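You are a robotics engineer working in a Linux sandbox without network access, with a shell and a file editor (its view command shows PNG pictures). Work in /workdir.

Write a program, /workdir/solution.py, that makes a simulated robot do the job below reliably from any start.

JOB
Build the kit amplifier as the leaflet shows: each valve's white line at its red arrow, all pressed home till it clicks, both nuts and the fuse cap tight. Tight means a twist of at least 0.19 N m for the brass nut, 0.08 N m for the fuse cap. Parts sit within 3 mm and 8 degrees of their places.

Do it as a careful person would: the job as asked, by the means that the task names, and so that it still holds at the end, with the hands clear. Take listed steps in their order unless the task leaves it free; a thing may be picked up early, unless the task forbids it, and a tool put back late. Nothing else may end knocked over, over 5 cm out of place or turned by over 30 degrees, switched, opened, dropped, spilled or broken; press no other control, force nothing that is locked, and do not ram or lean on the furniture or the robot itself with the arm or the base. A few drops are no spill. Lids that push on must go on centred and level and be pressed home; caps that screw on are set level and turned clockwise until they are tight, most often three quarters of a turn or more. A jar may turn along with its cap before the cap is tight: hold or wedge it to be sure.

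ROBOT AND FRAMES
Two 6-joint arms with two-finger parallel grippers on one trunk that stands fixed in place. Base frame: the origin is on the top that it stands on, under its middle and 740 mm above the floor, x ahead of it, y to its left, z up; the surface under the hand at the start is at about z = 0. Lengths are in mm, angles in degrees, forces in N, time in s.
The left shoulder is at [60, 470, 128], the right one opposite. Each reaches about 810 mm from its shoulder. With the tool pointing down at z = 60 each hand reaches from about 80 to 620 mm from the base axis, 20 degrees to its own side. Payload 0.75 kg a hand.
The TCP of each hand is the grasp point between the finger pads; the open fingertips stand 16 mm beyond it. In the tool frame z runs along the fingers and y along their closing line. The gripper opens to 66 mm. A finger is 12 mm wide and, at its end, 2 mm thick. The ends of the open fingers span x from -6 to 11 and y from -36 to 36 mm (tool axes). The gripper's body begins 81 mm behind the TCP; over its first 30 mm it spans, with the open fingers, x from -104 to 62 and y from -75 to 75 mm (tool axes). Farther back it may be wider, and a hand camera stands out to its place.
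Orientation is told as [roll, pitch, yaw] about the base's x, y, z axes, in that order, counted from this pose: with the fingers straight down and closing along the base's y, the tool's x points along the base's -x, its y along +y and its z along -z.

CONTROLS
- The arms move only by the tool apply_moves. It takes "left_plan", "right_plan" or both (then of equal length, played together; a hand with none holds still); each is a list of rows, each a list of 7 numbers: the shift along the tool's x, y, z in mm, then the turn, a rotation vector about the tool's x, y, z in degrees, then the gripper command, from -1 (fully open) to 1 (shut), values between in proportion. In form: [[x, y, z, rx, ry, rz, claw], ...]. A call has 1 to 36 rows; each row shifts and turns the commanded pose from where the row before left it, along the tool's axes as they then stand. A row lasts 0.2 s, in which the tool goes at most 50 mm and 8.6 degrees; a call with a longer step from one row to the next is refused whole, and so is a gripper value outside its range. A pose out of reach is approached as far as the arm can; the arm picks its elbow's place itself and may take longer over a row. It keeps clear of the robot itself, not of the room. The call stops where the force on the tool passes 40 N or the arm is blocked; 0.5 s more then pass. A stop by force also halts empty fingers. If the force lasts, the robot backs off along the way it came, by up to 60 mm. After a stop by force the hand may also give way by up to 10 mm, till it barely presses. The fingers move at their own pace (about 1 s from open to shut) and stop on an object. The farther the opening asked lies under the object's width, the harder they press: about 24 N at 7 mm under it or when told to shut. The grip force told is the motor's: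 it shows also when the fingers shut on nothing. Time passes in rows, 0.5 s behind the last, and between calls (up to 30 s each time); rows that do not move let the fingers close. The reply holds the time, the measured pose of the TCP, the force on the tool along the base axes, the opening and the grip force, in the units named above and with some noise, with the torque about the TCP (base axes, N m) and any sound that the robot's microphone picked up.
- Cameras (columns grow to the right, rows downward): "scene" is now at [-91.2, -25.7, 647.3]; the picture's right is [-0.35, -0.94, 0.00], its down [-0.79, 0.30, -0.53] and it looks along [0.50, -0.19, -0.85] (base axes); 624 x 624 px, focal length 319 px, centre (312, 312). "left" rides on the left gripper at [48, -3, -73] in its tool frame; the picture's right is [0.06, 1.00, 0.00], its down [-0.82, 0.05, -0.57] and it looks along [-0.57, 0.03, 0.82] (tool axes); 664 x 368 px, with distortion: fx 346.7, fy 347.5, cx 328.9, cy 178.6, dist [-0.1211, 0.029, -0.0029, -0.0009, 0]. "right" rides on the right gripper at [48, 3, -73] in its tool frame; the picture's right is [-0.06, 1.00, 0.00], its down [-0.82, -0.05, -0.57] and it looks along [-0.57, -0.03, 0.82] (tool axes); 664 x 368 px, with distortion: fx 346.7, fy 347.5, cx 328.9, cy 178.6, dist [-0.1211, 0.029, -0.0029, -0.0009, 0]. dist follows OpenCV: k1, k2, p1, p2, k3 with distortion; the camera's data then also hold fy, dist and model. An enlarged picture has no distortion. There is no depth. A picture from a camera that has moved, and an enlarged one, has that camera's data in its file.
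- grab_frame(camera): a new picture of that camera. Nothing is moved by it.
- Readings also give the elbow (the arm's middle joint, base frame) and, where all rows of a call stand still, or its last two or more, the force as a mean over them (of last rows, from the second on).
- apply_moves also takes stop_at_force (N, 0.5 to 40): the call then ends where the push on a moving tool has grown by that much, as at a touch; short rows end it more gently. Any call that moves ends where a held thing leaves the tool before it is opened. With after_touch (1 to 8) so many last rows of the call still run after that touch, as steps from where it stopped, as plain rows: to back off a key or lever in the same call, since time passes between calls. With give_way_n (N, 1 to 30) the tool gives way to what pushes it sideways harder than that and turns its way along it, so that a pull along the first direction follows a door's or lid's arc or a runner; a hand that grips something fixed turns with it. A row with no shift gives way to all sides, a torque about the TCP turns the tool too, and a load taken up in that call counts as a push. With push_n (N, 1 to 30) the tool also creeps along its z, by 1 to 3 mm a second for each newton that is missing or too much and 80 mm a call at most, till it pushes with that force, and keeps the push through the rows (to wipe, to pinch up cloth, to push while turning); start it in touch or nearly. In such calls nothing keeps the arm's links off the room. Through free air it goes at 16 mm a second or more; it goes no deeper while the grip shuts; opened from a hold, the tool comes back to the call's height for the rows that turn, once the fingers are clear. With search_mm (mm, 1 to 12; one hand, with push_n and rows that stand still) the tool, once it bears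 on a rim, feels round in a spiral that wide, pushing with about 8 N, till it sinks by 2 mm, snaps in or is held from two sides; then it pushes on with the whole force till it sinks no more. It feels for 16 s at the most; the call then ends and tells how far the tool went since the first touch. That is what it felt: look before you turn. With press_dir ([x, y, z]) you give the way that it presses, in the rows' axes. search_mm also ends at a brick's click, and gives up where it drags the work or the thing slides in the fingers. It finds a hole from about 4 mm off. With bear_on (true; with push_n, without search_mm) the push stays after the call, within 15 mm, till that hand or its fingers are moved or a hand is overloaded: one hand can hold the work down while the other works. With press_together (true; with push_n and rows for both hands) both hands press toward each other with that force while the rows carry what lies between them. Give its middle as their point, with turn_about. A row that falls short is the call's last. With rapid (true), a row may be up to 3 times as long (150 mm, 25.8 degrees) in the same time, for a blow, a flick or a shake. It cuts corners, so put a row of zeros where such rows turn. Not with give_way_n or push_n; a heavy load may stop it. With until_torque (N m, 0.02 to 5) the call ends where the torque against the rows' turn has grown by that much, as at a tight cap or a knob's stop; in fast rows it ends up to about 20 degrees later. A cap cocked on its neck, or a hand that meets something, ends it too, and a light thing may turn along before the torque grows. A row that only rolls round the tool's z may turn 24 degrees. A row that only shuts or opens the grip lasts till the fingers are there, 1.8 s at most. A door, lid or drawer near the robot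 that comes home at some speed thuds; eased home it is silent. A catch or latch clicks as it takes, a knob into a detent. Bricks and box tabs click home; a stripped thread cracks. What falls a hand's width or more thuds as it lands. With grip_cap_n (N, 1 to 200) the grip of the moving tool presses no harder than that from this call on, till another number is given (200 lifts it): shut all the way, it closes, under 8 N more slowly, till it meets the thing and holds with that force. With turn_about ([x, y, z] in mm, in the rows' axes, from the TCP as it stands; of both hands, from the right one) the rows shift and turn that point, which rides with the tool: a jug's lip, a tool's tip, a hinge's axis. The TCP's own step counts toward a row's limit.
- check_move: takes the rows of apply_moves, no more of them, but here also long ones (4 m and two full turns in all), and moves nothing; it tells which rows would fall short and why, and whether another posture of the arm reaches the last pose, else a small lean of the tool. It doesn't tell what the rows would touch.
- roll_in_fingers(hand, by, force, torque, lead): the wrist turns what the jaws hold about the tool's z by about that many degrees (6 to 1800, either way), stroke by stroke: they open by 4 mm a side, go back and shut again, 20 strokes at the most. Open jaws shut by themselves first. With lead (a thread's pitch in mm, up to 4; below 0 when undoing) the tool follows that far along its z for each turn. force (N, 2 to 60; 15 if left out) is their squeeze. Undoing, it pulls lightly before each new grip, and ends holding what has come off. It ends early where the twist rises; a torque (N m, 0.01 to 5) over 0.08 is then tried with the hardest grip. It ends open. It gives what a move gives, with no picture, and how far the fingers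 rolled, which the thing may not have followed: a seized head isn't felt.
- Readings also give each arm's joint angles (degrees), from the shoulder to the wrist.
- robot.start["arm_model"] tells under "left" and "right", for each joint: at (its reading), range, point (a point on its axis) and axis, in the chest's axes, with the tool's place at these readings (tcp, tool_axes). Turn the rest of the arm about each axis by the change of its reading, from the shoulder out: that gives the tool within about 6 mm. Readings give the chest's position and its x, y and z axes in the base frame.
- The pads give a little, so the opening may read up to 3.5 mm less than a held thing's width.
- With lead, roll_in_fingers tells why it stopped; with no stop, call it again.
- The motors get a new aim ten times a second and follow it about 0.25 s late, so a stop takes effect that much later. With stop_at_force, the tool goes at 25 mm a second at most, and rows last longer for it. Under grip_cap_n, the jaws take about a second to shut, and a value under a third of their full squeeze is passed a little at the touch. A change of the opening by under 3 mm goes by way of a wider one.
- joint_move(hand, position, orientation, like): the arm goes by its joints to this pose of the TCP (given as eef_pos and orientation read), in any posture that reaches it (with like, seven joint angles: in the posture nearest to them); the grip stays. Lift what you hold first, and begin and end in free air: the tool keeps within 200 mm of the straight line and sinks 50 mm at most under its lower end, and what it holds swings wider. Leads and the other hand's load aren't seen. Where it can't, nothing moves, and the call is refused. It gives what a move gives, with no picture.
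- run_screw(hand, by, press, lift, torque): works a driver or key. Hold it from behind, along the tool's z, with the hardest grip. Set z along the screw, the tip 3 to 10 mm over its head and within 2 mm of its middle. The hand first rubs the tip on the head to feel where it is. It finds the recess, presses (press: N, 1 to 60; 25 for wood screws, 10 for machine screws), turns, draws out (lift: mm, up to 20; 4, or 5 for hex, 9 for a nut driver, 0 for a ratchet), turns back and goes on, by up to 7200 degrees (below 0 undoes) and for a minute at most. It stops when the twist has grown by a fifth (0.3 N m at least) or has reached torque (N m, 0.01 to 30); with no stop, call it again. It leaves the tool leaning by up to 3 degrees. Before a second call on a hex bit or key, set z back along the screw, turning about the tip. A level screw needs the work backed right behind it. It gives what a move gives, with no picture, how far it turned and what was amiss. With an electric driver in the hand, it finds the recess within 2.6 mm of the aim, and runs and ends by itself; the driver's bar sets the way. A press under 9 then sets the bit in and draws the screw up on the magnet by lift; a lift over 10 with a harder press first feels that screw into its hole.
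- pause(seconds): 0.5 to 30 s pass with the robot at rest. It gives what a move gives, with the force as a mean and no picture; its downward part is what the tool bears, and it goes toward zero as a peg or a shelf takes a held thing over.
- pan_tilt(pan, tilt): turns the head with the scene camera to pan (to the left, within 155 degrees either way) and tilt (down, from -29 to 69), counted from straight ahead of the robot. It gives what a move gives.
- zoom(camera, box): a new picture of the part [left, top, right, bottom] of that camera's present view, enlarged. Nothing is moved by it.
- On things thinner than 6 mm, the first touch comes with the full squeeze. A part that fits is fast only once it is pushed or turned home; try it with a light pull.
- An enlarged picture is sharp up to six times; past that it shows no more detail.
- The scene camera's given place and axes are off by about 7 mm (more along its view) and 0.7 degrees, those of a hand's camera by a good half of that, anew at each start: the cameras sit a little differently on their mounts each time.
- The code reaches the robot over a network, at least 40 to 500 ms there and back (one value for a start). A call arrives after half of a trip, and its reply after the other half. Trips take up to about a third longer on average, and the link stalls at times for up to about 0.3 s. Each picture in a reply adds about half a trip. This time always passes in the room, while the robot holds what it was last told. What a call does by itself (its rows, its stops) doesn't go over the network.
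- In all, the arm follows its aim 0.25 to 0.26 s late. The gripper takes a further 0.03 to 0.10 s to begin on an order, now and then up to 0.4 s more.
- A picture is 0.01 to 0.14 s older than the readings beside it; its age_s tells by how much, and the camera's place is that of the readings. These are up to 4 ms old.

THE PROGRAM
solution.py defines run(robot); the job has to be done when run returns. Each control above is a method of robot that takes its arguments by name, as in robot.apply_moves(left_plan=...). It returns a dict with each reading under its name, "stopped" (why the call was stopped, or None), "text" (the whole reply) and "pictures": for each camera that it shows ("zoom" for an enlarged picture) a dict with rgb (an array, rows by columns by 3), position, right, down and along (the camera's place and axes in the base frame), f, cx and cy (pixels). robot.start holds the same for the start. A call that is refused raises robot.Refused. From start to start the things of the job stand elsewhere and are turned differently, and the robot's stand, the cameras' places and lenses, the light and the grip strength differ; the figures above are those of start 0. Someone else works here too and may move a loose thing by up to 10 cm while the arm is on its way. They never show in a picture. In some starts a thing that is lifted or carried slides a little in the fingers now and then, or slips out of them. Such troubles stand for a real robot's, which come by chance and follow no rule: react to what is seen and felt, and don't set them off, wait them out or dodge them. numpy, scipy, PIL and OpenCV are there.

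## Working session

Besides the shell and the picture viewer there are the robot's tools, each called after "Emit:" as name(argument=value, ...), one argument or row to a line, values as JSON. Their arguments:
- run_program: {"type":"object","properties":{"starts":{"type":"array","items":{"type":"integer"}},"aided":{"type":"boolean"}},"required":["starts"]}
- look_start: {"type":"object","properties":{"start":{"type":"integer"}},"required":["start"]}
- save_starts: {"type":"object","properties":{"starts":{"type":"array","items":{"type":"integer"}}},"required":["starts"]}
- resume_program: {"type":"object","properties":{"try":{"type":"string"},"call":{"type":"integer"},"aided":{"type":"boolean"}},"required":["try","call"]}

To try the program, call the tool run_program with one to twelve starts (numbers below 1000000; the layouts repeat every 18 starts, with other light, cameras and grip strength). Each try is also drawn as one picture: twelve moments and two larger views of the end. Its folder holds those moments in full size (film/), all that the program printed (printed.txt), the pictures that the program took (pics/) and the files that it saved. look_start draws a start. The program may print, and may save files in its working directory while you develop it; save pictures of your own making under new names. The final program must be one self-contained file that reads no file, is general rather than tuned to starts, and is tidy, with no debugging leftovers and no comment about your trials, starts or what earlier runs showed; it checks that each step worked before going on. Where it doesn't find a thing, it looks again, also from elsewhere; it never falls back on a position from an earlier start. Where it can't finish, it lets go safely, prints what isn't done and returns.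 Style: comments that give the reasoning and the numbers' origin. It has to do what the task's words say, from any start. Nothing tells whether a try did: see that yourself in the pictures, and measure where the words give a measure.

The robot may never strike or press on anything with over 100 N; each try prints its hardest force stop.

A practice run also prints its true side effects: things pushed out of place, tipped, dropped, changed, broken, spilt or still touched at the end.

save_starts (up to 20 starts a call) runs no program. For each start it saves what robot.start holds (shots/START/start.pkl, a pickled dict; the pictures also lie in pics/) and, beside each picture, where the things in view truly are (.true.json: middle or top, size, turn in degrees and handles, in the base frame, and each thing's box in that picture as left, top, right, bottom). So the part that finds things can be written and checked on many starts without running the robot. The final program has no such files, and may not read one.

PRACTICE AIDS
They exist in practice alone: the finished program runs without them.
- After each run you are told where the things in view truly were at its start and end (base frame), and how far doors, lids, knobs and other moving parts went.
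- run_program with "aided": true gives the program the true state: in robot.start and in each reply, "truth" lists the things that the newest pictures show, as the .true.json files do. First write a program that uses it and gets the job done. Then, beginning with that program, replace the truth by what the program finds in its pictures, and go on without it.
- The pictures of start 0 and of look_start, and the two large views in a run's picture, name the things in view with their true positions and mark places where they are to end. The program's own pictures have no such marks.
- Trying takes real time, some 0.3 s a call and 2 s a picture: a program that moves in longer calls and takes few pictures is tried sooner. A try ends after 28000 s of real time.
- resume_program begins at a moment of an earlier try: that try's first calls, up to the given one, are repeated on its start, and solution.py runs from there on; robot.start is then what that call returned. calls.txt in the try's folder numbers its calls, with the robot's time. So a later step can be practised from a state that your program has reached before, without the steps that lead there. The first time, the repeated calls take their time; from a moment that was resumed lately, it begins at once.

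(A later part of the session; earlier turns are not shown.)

```bash
cd /workdir && cat src/20_edges.py src/10_geometry.py | sed -n 1,380p
```

```text
# ---------------------------------------------------------------------------------------------
# Pictures, and fitting the edges of a known shape to them
# ---------------------------------------------------------------------------------------------

def stated_pose(picture):
    u, _, v = np.linalg.svd(np.array([picture["right"], picture["down"], picture["along"]]).T)
    return frame(u @ v, picture["position"])


class View:
    """A picture with the best known pose of its camera."""

    def __init__(self, picture, camera):
        self.camera = camera
        self.rgb = picture["rgb"]
        self.stated = self.pose = stated_pose(picture)
        self.focal = np.array([picture["f"], picture.get("fy", picture["f"])])
        self.centre = np.array([picture["cx"], picture["cy"]])
        self.lens = picture.get("dist")
        self.size = np.array(self.rgb.shape[1::-1])
        # The square root evens out contrast between sunlit and shaded places; the blur takes
        # the grain and the sharpening halos out.
        self.tone = cv2.GaussianBlur(np.sqrt(self.rgb.astype(np.float32) + 8) * 16, (0, 0), 0.8)
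        self.covered = np.zeros(self.rgb.shape[:2], np.uint8)
        dx, dy = (cv2.Sobel(self.tone, -1, *order, scale=1 / 8) for order in ((1, 0), (0, 1)))
        xx, xy, yy = (np.einsum("ijk,ijk->ij", a, b) for a, b in ((dx, dx), (dx, dy), (dy, dy)))
        self.slopes = np.sqrt(xx + yy)
        # The edges' doubled direction as a vector: 1 long on a clear edge, 0 on plain ground.
        # Grain gives a squared slope of about 2; an edge of 6 counts half.
        self.field = np.dstack([xx - yy, 2 * xy]) / (xx + yy + 6)[..., None]

    @property
    def eye(self):
        return self.pose[:3, 3]

    def project(self, points):
        seen = put(inverse(self.pose), points)
        # Points far outside the picture are held back, as the lens formula folds over there.
        xy = np.clip(seen[..., :2] / np.maximum(seen[..., 2:], 1.0), -2, 2)
        if self.lens is not None:
            k1, k2, p1, p2, _ = self.lens
            x, y = xy[..., 0], xy[..., 1]
            r2 = x * x + y * y
            gain = 1 + k1 * r2 + k2 * r2 * r2
            xy = np.stack([x * gain + 2 * p1 * x * y + p2 * (r2 + 2 * x * x),
                           y * gain + p1 * (r2 + 2 * y * y) + 2 * p2 * x * y], -1)
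        return xy * self.focal + self.centre

    def rays(self, pixels):
        xy = (np.asarray(pixels, float) - self.centre) / self.focal
        if self.lens is not None:
            xy = cv2.undistortPoints(xy.reshape(-1, 1, 2), np.eye(3), np.array(self.lens)
                                     ).reshape(xy.shape)
        return unit(np.concatenate([xy, np.ones_like(xy[..., :1])], -1)) @ self.pose[:3, :3].T

    def on_level(self, pixels, z):
        rays = self.rays(pixels)
        return self.eye + rays * (z - self.eye[2]) / np.minimum(rays[..., 2:], -0.05)

    def scale(self, point):
        """Pixels to the millimetre at a point."""
        return self.focal[0] / max((point - self.eye) @ self.pose[:3, 2], 1.0)

    def shows(self, pixels, border=3):
        inside = ((pixels > border) & (pixels < self.size - 1 - border)).all(-1)
        at = np.clip(pixels, 0, self.size - 1).astype(int)
        return inside & (self.covered[at[..., 1], at[..., 0]] == 0)

    def cover(self, points):
        """Marks what a convex thing with these corners hides."""
        ahead = put(inverse(self.pose), points)[:, 2] > 5
        if ahead.sum() > 2:
            hull = cv2.convexHull(self.project(points[ahead]).round().astype(np.int32))
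            cv2.fillConvexPoly(self.covered, hull, 1)

    def without(self, solids):
        """The same view with what these solids fill left out."""
        view = copy.copy(self)
        view.covered = self.covered.copy()
        for solid in solids:
            view.cover(solid.corners())
        return view

    def sample(self, pixels, image=None):
        at = np.atleast_2d(pixels).astype(np.float32)
        at = at if at.ndim == 3 else at[:, None]
        values = cv2.remap(self.tone if image is None else image, at[..., 0], at[..., 1],
                           cv2.INTER_LINEAR, borderMode=cv2.BORDER_REPLICATE)
        return values.reshape(pixels.shape[:-1] + (-1,))


# An outline is an array with a row for each sample of an edge: its place and the edge's way.

def arc(x, y, z, radius, count, start=0, end=360):
    a = np.radians(start + (np.arange(count) + 0.5) / count * (end - start))
    c, s = np.cos(a), np.sin(a)
    return np.stack([x + radius * c, y + radius * s, z + 0 * c, -s, c, 0 * c], 1)


def stroke(a, b, count):
    a, b = np.array(a, float), np.array(b, float)
    share = (np.arange(count)[:, None] + 0.5) / count
    return np.hstack([a + share * (b - a), np.tile(unit(b - a), (count, 1))])


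def moved(pose, outline):
    return np.hstack([put(pose, outline[:, :3]), outline[:, 3:] @ pose[:3, :3].T])


def in_picture(view, outline):
    """Pixels and edge normals of an outline that is given in the base frame."""
    pixels = view.project(outline[:, :3])
    along = unit(view.project(outline[:, :3] + 0.1 * outline[:, 3:]) - pixels)
    return pixels, np.stack([-along[:, 1], along[:, 0]], 1)


def nearest_edges(view, pixels, normals, reach):
    """Offset along each normal to the most likely edge within reach, and that edge's weight."""
    steps = np.arange(-reach - 1, reach + 1.01, 0.5)
    lines = pixels[:, None] + steps[:, None] * normals[:, None]
    side = normals[:, None, ::-1] * (1.2, -1.2)
    profile = (view.sample(lines + side) + view.sample(lines - side)) / 2
    slope = length(profile[:, 2:] - profile[:, :-2])
    steps, middle = steps[2:-2], slope[:, 1:-1]
    peak = (middle >= slope[:, 2:]) & (middle > slope[:, :-2])
    # A strong edge counts no more than a clear one (slope 15), so that nearness decides.
    merit = peak * np.minimum(middle, 15) * np.exp(-0.5 * (steps / (0.6 * reach)) ** 2)
    row, best = np.arange(len(pixels)), merit.argmax(1)
    a, b, c = slope[row, best], slope[row, best + 1], slope[row, best + 2]
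    offset = steps[best] + np.clip(0.25 * (a - c) / np.minimum(a - 2 * b + c, -1e-6), -0.5, 0.5)
    return offset, np.clip((b - 2) / 8, 0, 1) * (merit.max(1) > 0)


class Fit:
    """A shape's pose fitted to the edges in some views.

    outline(view, pose) gives the edges that the view should show, in the shape's own frame.
    spread is how far the pose may lie from the guess: six deviations along the shape's axes,
    or their covariance. reaches are the search widths in pixels, one for each round.
    """

    def __init__(self, views, outline, guess, spread, reaches=(5, 4, 3, 2, 2), start=None):
        spread = np.asarray(spread, float)
        prior = np.diag(spread ** -2) if spread.ndim == 1 else np.linalg.inv(spread)
        self.pose = guess if start is None else start
        for reach in reaches:
            rows = np.vstack([self.measure(v, outline(v, self.pose), reach) for v in views])
            slopes, offsets, weights = rows[:, :6], rows[:, 6], rows[:, 7]
            drift, step = untwist(inverse(guess) @ self.pose), np.zeros(6)
            for _ in range(4):
                miss = offsets - slopes @ step
                robust = weights / (1 + (miss / (0.3 * reach)) ** 2) ** 2
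                # Neighbouring samples share their errors: each counts as good to 1 pixel only.
                self.information = slopes.T @ (robust[:, None] * slopes)
                step = np.linalg.solve(self.information + prior,
                                       slopes.T @ (robust * offsets) - prior @ drift)
            self.pose = self.pose @ twist(step)
        self.covariance = np.linalg.inv(self.information + prior)
        self.count = len(rows)
        self.hits = (weights * (abs(miss) < 0.9)).sum()
        self.support = self.hits / max(self.count, 1)

    def measure(self, view, outline, reach):
        placed = moved(self.pose, outline)
        pixels, normals = in_picture(view, placed)
        keep = view.shows(pixels)
        if not keep.any():
            return np.zeros((0, 8))
        offsets, weights = nearest_edges(view, pixels[keep], normals[keep], reach)
        slopes = np.stack([((view.project(placed[keep, :3] + 0.1 * axis) - pixels[keep])
                            * normals[keep]).sum(1) / 0.1 for axis in self.pose[:3, :3].T], 1)
        turning = np.radians(np.cross(outline[keep, :3], slopes))
        return np.column_stack([slopes, turning, offsets, weights])


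def doubled(normals):
    x, y = normals.T
    return np.stack([x * x - y * y, 2 * x * y], 1).astype(np.float32)


class EdgeMap:
    """A view's edges, shrunk and blurred, for sliding outlines over them.

    An outline scores +1 on clear edges of its own direction and -1 on edges across it, so that
    a tangle of other edges gives no more than plain ground does.
    """

    MARGIN = 120

    def __init__(self, view, shrink, blur=0.6):
        self.view, self.shrink = view, shrink
        field = cv2.GaussianBlur(view.field * (view.covered == 0)[..., None], (0, 0), blur * shrink)
        scaling = np.array([[1 / shrink, 0, self.MARGIN], [0, 1 / shrink, self.MARGIN]])
        field = cv2.warpAffine(field, scaling, (view.size / shrink).astype(int) + 2 * self.MARGIN)
        # Wood grain has a direction all over, which must not pass for an edge.
        field -= cv2.GaussianBlur(field, (0, 0), 4)
        self.field = np.ascontiguousarray(field.transpose(2, 0, 1))

    def busy(self, point, half):
        """Whether there are clear edges of all directions round a point: more than lines give."""
        scale = self.view.scale(point) / self.shrink
        x, y = self.view.project(point) / self.shrink + self.MARGIN
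        x0, x1, y0, y1 = np.maximum([x, x, y, y] + half * scale * np.array([-1, 1, -1, 1]), 0).astype(int)
        slanted = self.field[1, y0:y1, x0:x1]
        return min((slanted > 0.3).sum(), (slanted < -0.3).sum()) > 3 * scale

    def best(self, outline, reach):
        """The best mean score of an outline (base frame) within reach pixels, and its shift."""
        pixels, normals = in_picture(self.view, outline)
        n = min(int(reach / self.shrink) + 1, self.MARGIN // 2)
        side, count = 2 * n + 1, len(pixels)
        windows = np.lib.stride_tricks.sliding_window_view(self.field, (side, side), (1, 2))
        x, y = np.clip(np.round(pixels / self.shrink).astype(int) + self.MARGIN - n,
                       0, np.array(windows.shape[2:0:-1]) - 1).T
        scores = doubled(normals).ravel() @ windows[[0, 1], y[:, None], x[:, None]].reshape(-1, side ** 2)
        row, column = divmod(scores.argmax(), side)
        return scores.max() / max(count, 1), np.array([column - n, row - n]) * self.shrink


def agreement(view, outline):
    """The score of each sample of an outline (base frame) that the view shows, with a play of
    0.6 mm to either side for what the shapes leave out."""
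    pixels, normals = in_picture(view, outline)
    keep = view.shows(pixels)
    if not keep.any():
        return np.zeros(0)
    play = max(0.6 * view.scale(outline[:, :3].mean(0)), 0.7)
    lines = pixels[keep, None] + np.array([-play, 0, play])[:, None] * normals[keep, None]
    scores = (view.sample(lines, view.field) * doubled(normals[keep])[:, None]).sum(2)
    return (scores.max(1) + scores.mean(1)) / 2
"""Builds the kit amplifier in the order of its leaflet."""
import contextlib
import copy
import functools
import itertools

import cv2
import numpy as np
from scipy.spatial.transform import Rotation

cv2.setNumThreads(1)

# Lengths are in mm and angles in degrees. A pose is a 4 x 4 matrix; a twist is a shift and a
# rotation vector, six numbers in all.

EX, EY, EZ = np.eye(3)


class Trouble(Exception):
    """A step did not work; the caller tries again or gives the part up."""


def frame(axes=None, at=(0, 0, 0)):
    pose = np.eye(4)
    pose[:3, 3] = at
    if axes is not None:
        pose[:3, :3] = axes
    return pose


def shift(x=0, y=0, z=0):
    return frame(at=(x, y, z))


def turn(axis, degrees):
    """A turn about the x, y or z axis (0, 1, 2)."""
    i, j = (axis + 1) % 3, (axis + 2) % 3
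    pose = np.eye(4)
    pose[i, i] = pose[j, j] = np.cos(np.radians(degrees))
    pose[j, i] = np.sin(np.radians(degrees))
    pose[i, j] = -pose[j, i]
    return pose


def twist(x):
    return frame(cv2.Rodrigues(np.radians(np.asarray(x[3:], float)))[0], x[:3])


def untwist(pose):
    return np.r_[pose[:3, 3], Rotation.from_matrix(pose[:3, :3]).as_rotvec(degrees=True)]


def inverse(pose):
    return frame(pose[:3, :3].T, -pose[:3, 3] @ pose[:3, :3])


def put(pose, points):
    return np.asarray(points, float) @ pose[:3, :3].T + pose[:3, 3]


def between(a, b, share):
    return a @ twist(share * untwist(inverse(a) @ b))


def length(v):
    return np.sqrt(np.einsum("...i,...i", v, v))


def unit(v):
    return v / (length(v)[..., None] + 1e-12)


def heading(v):
    return np.degrees(np.arctan2(v[1], v[0]))


def wrap(degrees):
    return (degrees + 180) % 360 - 180


def angle(a, b):
    return np.degrees(np.arctan2(length(np.cross(a, b)), a @ b))


def lean(pose):
    """How far the z axis of a pose is off the vertical."""
    return angle(pose[:3, 2], EZ)


def derivative(function, x, step=0.01):
    at = function(x)
    return at, np.array([(function(x + d) - at) / step for d in step * np.eye(len(x))]).T


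def lifted(pose, height):
    return shift(z=height) @ pose


class Solid:
    """A box (half its length and width) or a drum (its radius) on the xy plane of a pose."""

    def __init__(self, pose, height, radius=0.0, half=(0, 0)):
        self.centred = pose @ shift(z=height / 2)
        self.back = inverse(self.centred)
        self.half, self.radius = np.array([*half, height / 2]), radius
        extent = abs(pose[:3, :3]) @ self.half + radius * length(pose[:3, :2])
        middle = put(pose, height / 2 * EZ)
        self.low, self.high = middle - extent, middle + extent

    def corners(self):
        rim = arc(0, 0, 0, 1, 24)[:, :3] * self.radius + np.sign(arc(0, 0, 0, 1, 24)[:, :3]) * self.half
        return put(self.centred, np.vstack([rim - self.half * EZ, rim + self.half * EZ]))

    def gap(self, points):
        """How far points lie outside; below zero within."""
        out = abs(put(self.back, points)) - self.half
        side = length(np.maximum(out[:, :2], 0)) + np.minimum(out[:, :2].max(1), 0) - self.radius
        out = np.stack([side, out[:, 2]], 1)
        return length(np.maximum(out, 0)) + np.minimum(out.max(1), 0)

    def hides(self, points, eye):
        start = put(self.back, points)
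        way = put(self.back, eye) - start + 1e-9
        size = self.half + (self.radius, self.radius, 0)
        ends = (-size - start) / way, (size - start) / way
        enters = np.maximum(np.minimum(*ends).max(1), 0)
        leaves = np.minimum(np.maximum(*ends).min(1), 1)
        if not self.radius:
            return enters < leaves
        nearest = -(start * way)[:, :2].sum(1) / (way[:, :2] ** 2).sum(1)
        nearest = start + np.clip(nearest, enters, leaves)[:, None] * way
        return (enters < leaves) & (length(nearest[:, :2]) < self.radius)


def unhidden(rows, eye, solids):
    """The rows whose first three numbers are a point that no solid hides."""
    for solid in solids:
        rows = rows[~solid.hides(rows[:, :3], eye)]
    return rows
```

```bash
cd /workdir && grep -n "check_hold\|hold \|TROUBLE" runs/025_start143/log.txt | head -12 | cut -c1-190; cat tmp/h1.py; cat tmp/k11.py | head -40
```

```text
18: 133.0 #53    look check_hold 0.28 moved(tool) [-6.3 -1.2 -0. ] turn 0.4 w 55.2 true-mine [  5.4  -3.3 -19.6] yaw 129 tilt 41 z [83.0, 160.0]
19: 133.0 #53    hold [-0.  -1.4 -2.8  0.1 -8.9  0. ] true-mine [  9.4  -4.8 -22.5] yaw 130 tilt 41 z [83.0, 160.0]
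22: 140.4 #58 TROUBLE stopped in row 1 (left hand): the held thing left the tool; the commanded pose is now the measured one ['follow', 'settle', 'dip', 'dip', 'insert']
30: 206.6 #89    look check_hold 0.79 moved(tool) [ 0.3 -0.1 -0.5] turn 0.7 w 51.7 true-mine [ 0.2 -0.6 -0.6] yaw 92 tilt 0 z [122.0, 166.0]
31: 206.6 #89    hold [ 0.5 -0.1 -0.5 -0.1 -0.7  0. ] true-mine [ 0.2 -0.6 -0.6] yaw 92 tilt 0 z [122.0, 166.0]
41: 249.0 #105    look check_hold 0.46 moved(tool) [ 1.  -0.1  0. ] turn 0.4 w 51.6 true-mine [-1.9 -0.5  7.6] yaw 90 tilt 4 z [133.0, 181.0]
42: 249.0 #105    hold [ 1.1 -0.1  0.   0.  -0.4 -0. ] true-mine [-1.9 -0.5  7.6] yaw 90 tilt 4 z [133.0, 181.0]
51: 283.3 #115    look check_hold 0.44 moved(tool) [-0.5  0.1  0. ] turn 0.1 w 51.6 true-mine [-2.8  0.   9.2] yaw 90 tilt 4 z [130.0, 177.0]
52: 283.3 #115    hold [-0.5  0.1  0.   0.  -0.   0. ] true-mine [-2.8  0.   9.2] yaw 90 tilt 4 z [130.0, 177.0]
61: 318.6 #125 TROUBLE the transformer does not go home ['mount', 'dropping', 'deliver', 'advance', 'build']
64: 330.0 #128    look check_hold 0.44 moved(tool) [0.1 0.  0. ] turn 0.5 w 51.6 true-mine [ 1.9  0.3 10.5] yaw 89 tilt 4 z [26.0, 74.0]
65: 330.0 #129    hold [ 0.2 -0.   0.  -0.1 -0.5 -0. ] true-mine [ 1.9  0.3 10.5] yaw 89 tilt 4 z [26.0, 74.0]
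import re,glob,sys,numpy as np
np.set_printoptions(precision=1,suppress=True)
num=lambda s:np.array([float(x) for x in re.findall(r'-?\d+\.?\d*',s)])
for f in sorted(glob.glob('/workdir/runs/%s_*/log.txt'%sys.argv[1])):
    kind=None; last=None
    for l in open(f):
        m=re.search(r'PICK (.*?) (left|right)',l)
        if m: kind=m.group(1)
        m=re.search(r'look check_hold (\S+) moved\(tool\) (\[.*?\]).*true-mine (\[.*?\]).*tilt (\d+)',l)
        if m: last=m
        m=re.search(r'#(\d+)\s+hold (\[.*?\]) true-mine (\[.*?\]).*tilt (\d+)',l)
        if m and last:
            d=num(m.group(2)); e=num(m.group(3))
            if np.linalg.norm(d[:3])>3.5 or np.linalg.norm(d[3:])>5 or np.linalg.norm(e)>5.5:
                print(f.split('/')[-2][4:],m.group(1),kind,'first',last.group(1),num(last.group(3)),'change',d,'after',e,'tilt',m.group(4))
import sys,glob; sys.path[:0]=['/workdir/dev']
from pv import *
S=[]
for f in sorted(glob.glob('/workdir/runs/02[2345]_*/pics.pkl')):
    for p in load(f.split('/')[-2]):
        if 'seen' in p and KINDS[p['kind']] is FUSE_CAP: p['run']=f.split('/')[-2]; S.append(p)
pickle.dump(S,open('/workdir/tmp/caplooks.pkl','wb'))
true=[p for p in S if p['tag'] in('locate','tighten') and p['score']>0.5]
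false=[p for p in S if p['tag']=='locate' and p['run'] in('025_start126','025_start137') and p['score']<0.45]
print(len(true),len(false))
true=true[::2]; V=[pview(p) for p in true]; VF=[pview(p) for p in false]
def mk(r0,r1,h,ch):
    return Kind("fuse cap",1,[(r0,0),(r0,h-ch),(r1,h)] if ch else [(r0,0),(r1,h)],[(r0,0),(r1,h)],[(min(r0,r1),0,h)],[((r0,3,r0,27),DARK),((9.5,h,1,h),SLATE)])
for a in [(11,11,30,0),(11,10.5,30,0),(10.5,10.5,30,0),(11,10,30,1),(11,10.5,30,1),(10.7,10.2,30,1),(10.7,10.5,30,0.5),(11,10.5,29.5,1),(10.5,10,30,1),(11.3,10.5,30,1)]:
    k=mk(*a); s=[sighting([v],k,p['seen'],p['spread'],[]).score for p,v in zip(true,V)]
    f=[sighting([v],k,p['seen'],p['spread'],[]).score for p,v in zip(false,VF)]
    print(a,'%.3f %.2f'%(np.mean(s),min(s)),'false %.2f'%max(f))
```

```bash
cd /workdir && python3 dev/pv.py 025_start143 53 105 115 128
```

```text
Traceback (most recent call last):
  File "/workdir/dev/pv.py", line 23, in <module>
    P=load(sys.argv[1]); dots=not os.environ.get('RAW'); ims=[render([p for p in P if p['n']==int(n)][-1],dots) for n in sys.argv[2:]]
  File "/workdir/dev/pv.py", line 4, in load
    def load(run): return pickle.load(open('/workdir/runs/%s/pics.pkl'%run,'rb'))
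                                      ~~~~^^^^^^^^^^^^^^^^^^^^^^^^^^^^^^^^^^^^^^
FileNotFoundError: [Errno 2] No such file or directory: '/workdir/runs/025_start143/pics.pkl'
```

View /workdir/tmp/v.png

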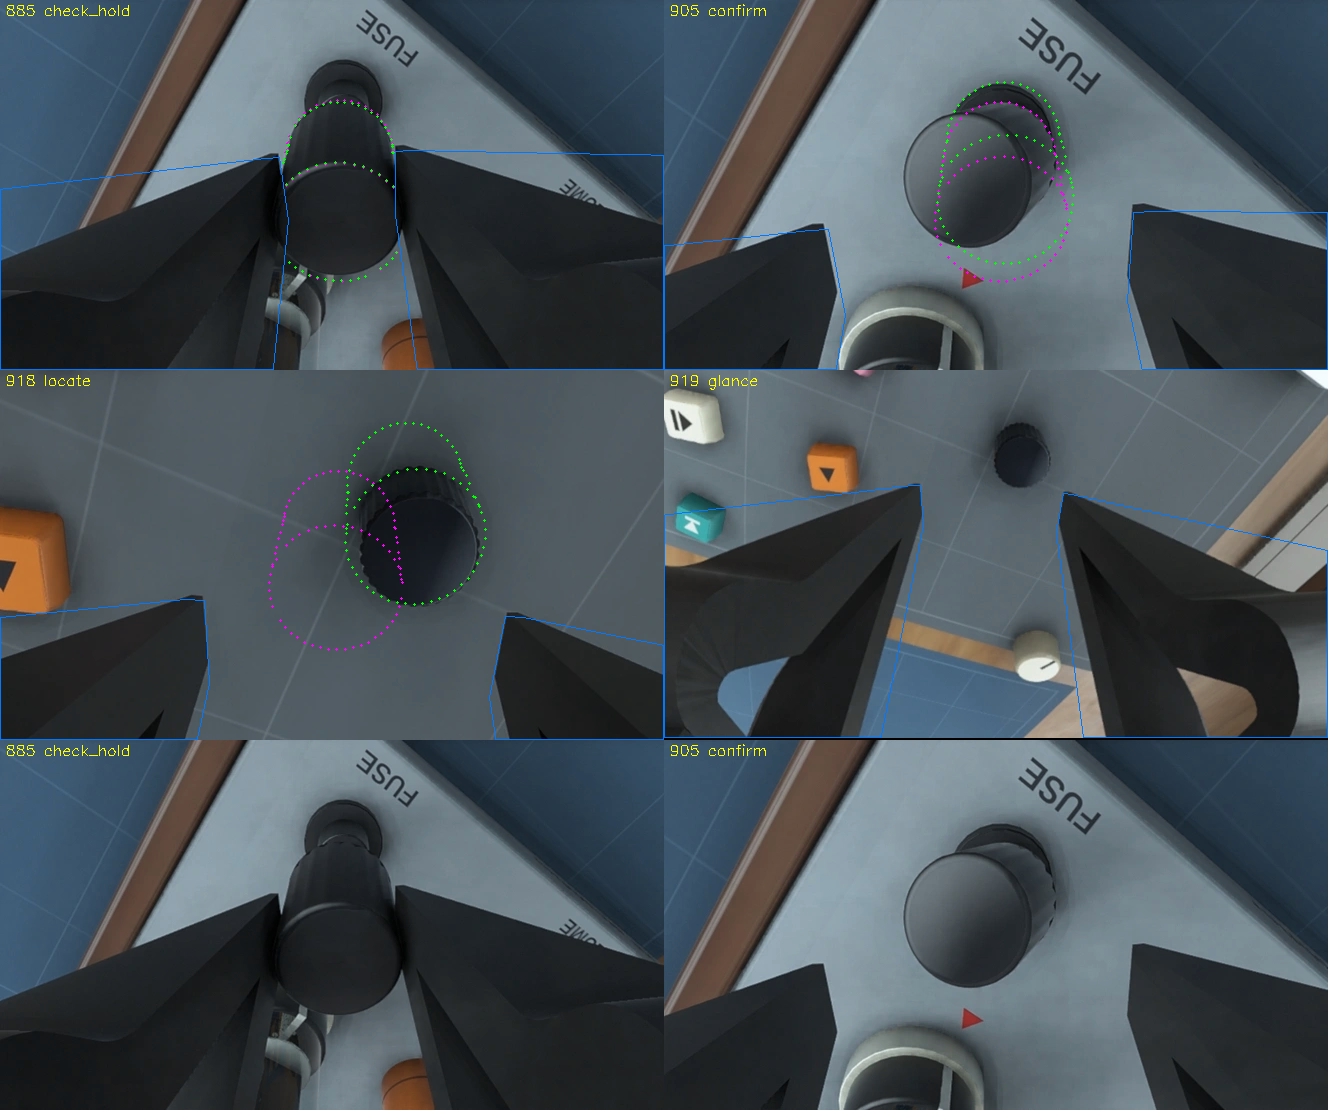

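```bash
cd /workdir && ls runs/025_start143/ runs/025_start143/pics | head -90 | tr '\n' ' '; grep -n "zoom" runs/025_start143/calls.txt | sed -n 1,24p | cut -c1-110; sed -n 14,24p runs/025_start143/log.txt | cut -c1-180
```

```text
runs/025_start143/: calls.txt film film.png log.txt pics printed.txt solution.py state125.pkl state190.pkl state257.pkl state333.pkl state391.pkl state459.pkl state527.pkl state58.pkl  runs/025_start143/pics: 000_left.json 000_left.png 000_right.json 000_right.png 000_scene.json 000_scene.png 008_scene.json 008_scene.png 009_zoom.json 009_zoom.png 012_left.json 012_left.png 015_left.json 015_left.png 018_left.json 018_left.png 021_left.json 021_left.png 023_left.json 023_left.png 027_right.json 027_right.png 030_right.json 030_right.png 033_right.json 033_right.png 036_right.json 036_right.png 038_right.json 038_right.png 041_scene.json 041_scene.png 042_zoom.json 042_zoom.png 043_zoom.json 043_zoom.png 044_zoom.json 044_zoom.png 045_zoom.json 045_zoom.png 046_zoom.json 046_zoom.png 048_zoom.json 048_zoom.png 049_zoom.json 049_zoom.png 050_zoom.json 050_zoom.png 051_zoom.json 051_zoom.png 054_zoom.json 054_zoom.png 068_zoom.json 068_zoom.png 069_left.json 069_left.png 080_scene.json 080_scene.png 081_zoom.json 081_zoom.png 082_zoom.json 082_zoom.png 083_zoom.json 083_zoom.png 084_zoom.json 084_zoom.png 085_zoom.json 085_zoom.png 086_zoom.json 086_zoom.png 087_zoom.json 087_zoom.png 7:7 12.9 s zoom
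31:31 75.6 s zoom
32:32 78.4 s zoom
33:33 78.8 s zoom
34:34 79.2 s zoom
35:35 79.6 s zoom
36:36 80.0 s zoom
37:37 80.4 s zoom
38:38 80.8 s zoom
39:39 81.2 s zoom
41:41 113.3 s zoom
53:53 133.2 s zoom
64:64 152.2 s zoom
65:65 155.0 s zoom
66:66 155.4 s zoom
67:67 155.8 s zoom
68:68 156.2 s zoom
69:69 156.6 s zoom
70:70 157.0 s zoom
71:71 157.4 s zoom
72:72 157.8 s zoom
74:74 183.4 s zoom
89:89 206.9 s zoom
105:105 249.3 s zoom
  74.3 #39    missing [] racks 3 leaflets 2 fallen [] min score 0.56
  74.3 #39 PICK transformer left at [422.9 106.8  22. ] lean 0 tilt 0 open 66.0 score 0.86
 113.0 #41    look locate 0.72 moved(tool) [-1.6  0.5 -0.1] turn 0.0 w 66.1 true-mine [-1.5  0.3 -0. ] yaw 139 tilt 0 z [0.0, 44.0]
 128.7 #51 MOUNT transformer [-113.   58.]
 133.0 #53    look check_hold 0.28 moved(tool) [-6.3 -1.2 -0. ] turn 0.4 w 55.2 true-mine [  5.4  -3.3 -19.6] yaw 129 tilt 41 z [83.0, 160.0]
 133.0 #53    hold [-0.  -1.4 -2.8  0.1 -8.9  0. ] true-mine [  9.4  -4.8 -22.5] yaw 130 tilt 41 z [83.0, 160.0]
 133.0 #54    chassis left sup 0.79 hits 209 [ 0.4  0.1 -0.3  0.  -0.   0.1]  (False,) False
 140.4 #58       [apply_moves] stopped in row 1 (left hand): the held thing left the tool
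 140.4 #58 TROUBLE stopped in row 1 (left hand): the held thing left the tool; the commanded pose is now the measured one ['follow', 'settle', 'dip', 'dip', 'insert']
 140.4 #58 RECOVER
 145.6 #61 SURVEY
```

```bash
cd /workdir && python3 - <<'E'
import cv2,numpy as np,glob
fs=['054_zoom','068_zoom','069_left']
ims=[cv2.imread('runs/025_start143/pics/%s.png'%f) for f in fs]
cv2.imwrite('tmp/v.png',np.vstack([np.hstack(ims[:2]),np.hstack([ims[2],ims[2]*0])]))
E
cat runs/025_start143/pics/068_zoom.json | head -c 600
```

```text
{"position": [148.4, -14.1, 224.5], "right": [0.3586, 0.9335, 0.004], "down": [0.7698, -0.2982, 0.5643], "along": [0.5279, -0.1993, -0.8256], "f": 380.4, "cx": 319.6, "cy": 204.9, "age_s": 0.018}
```

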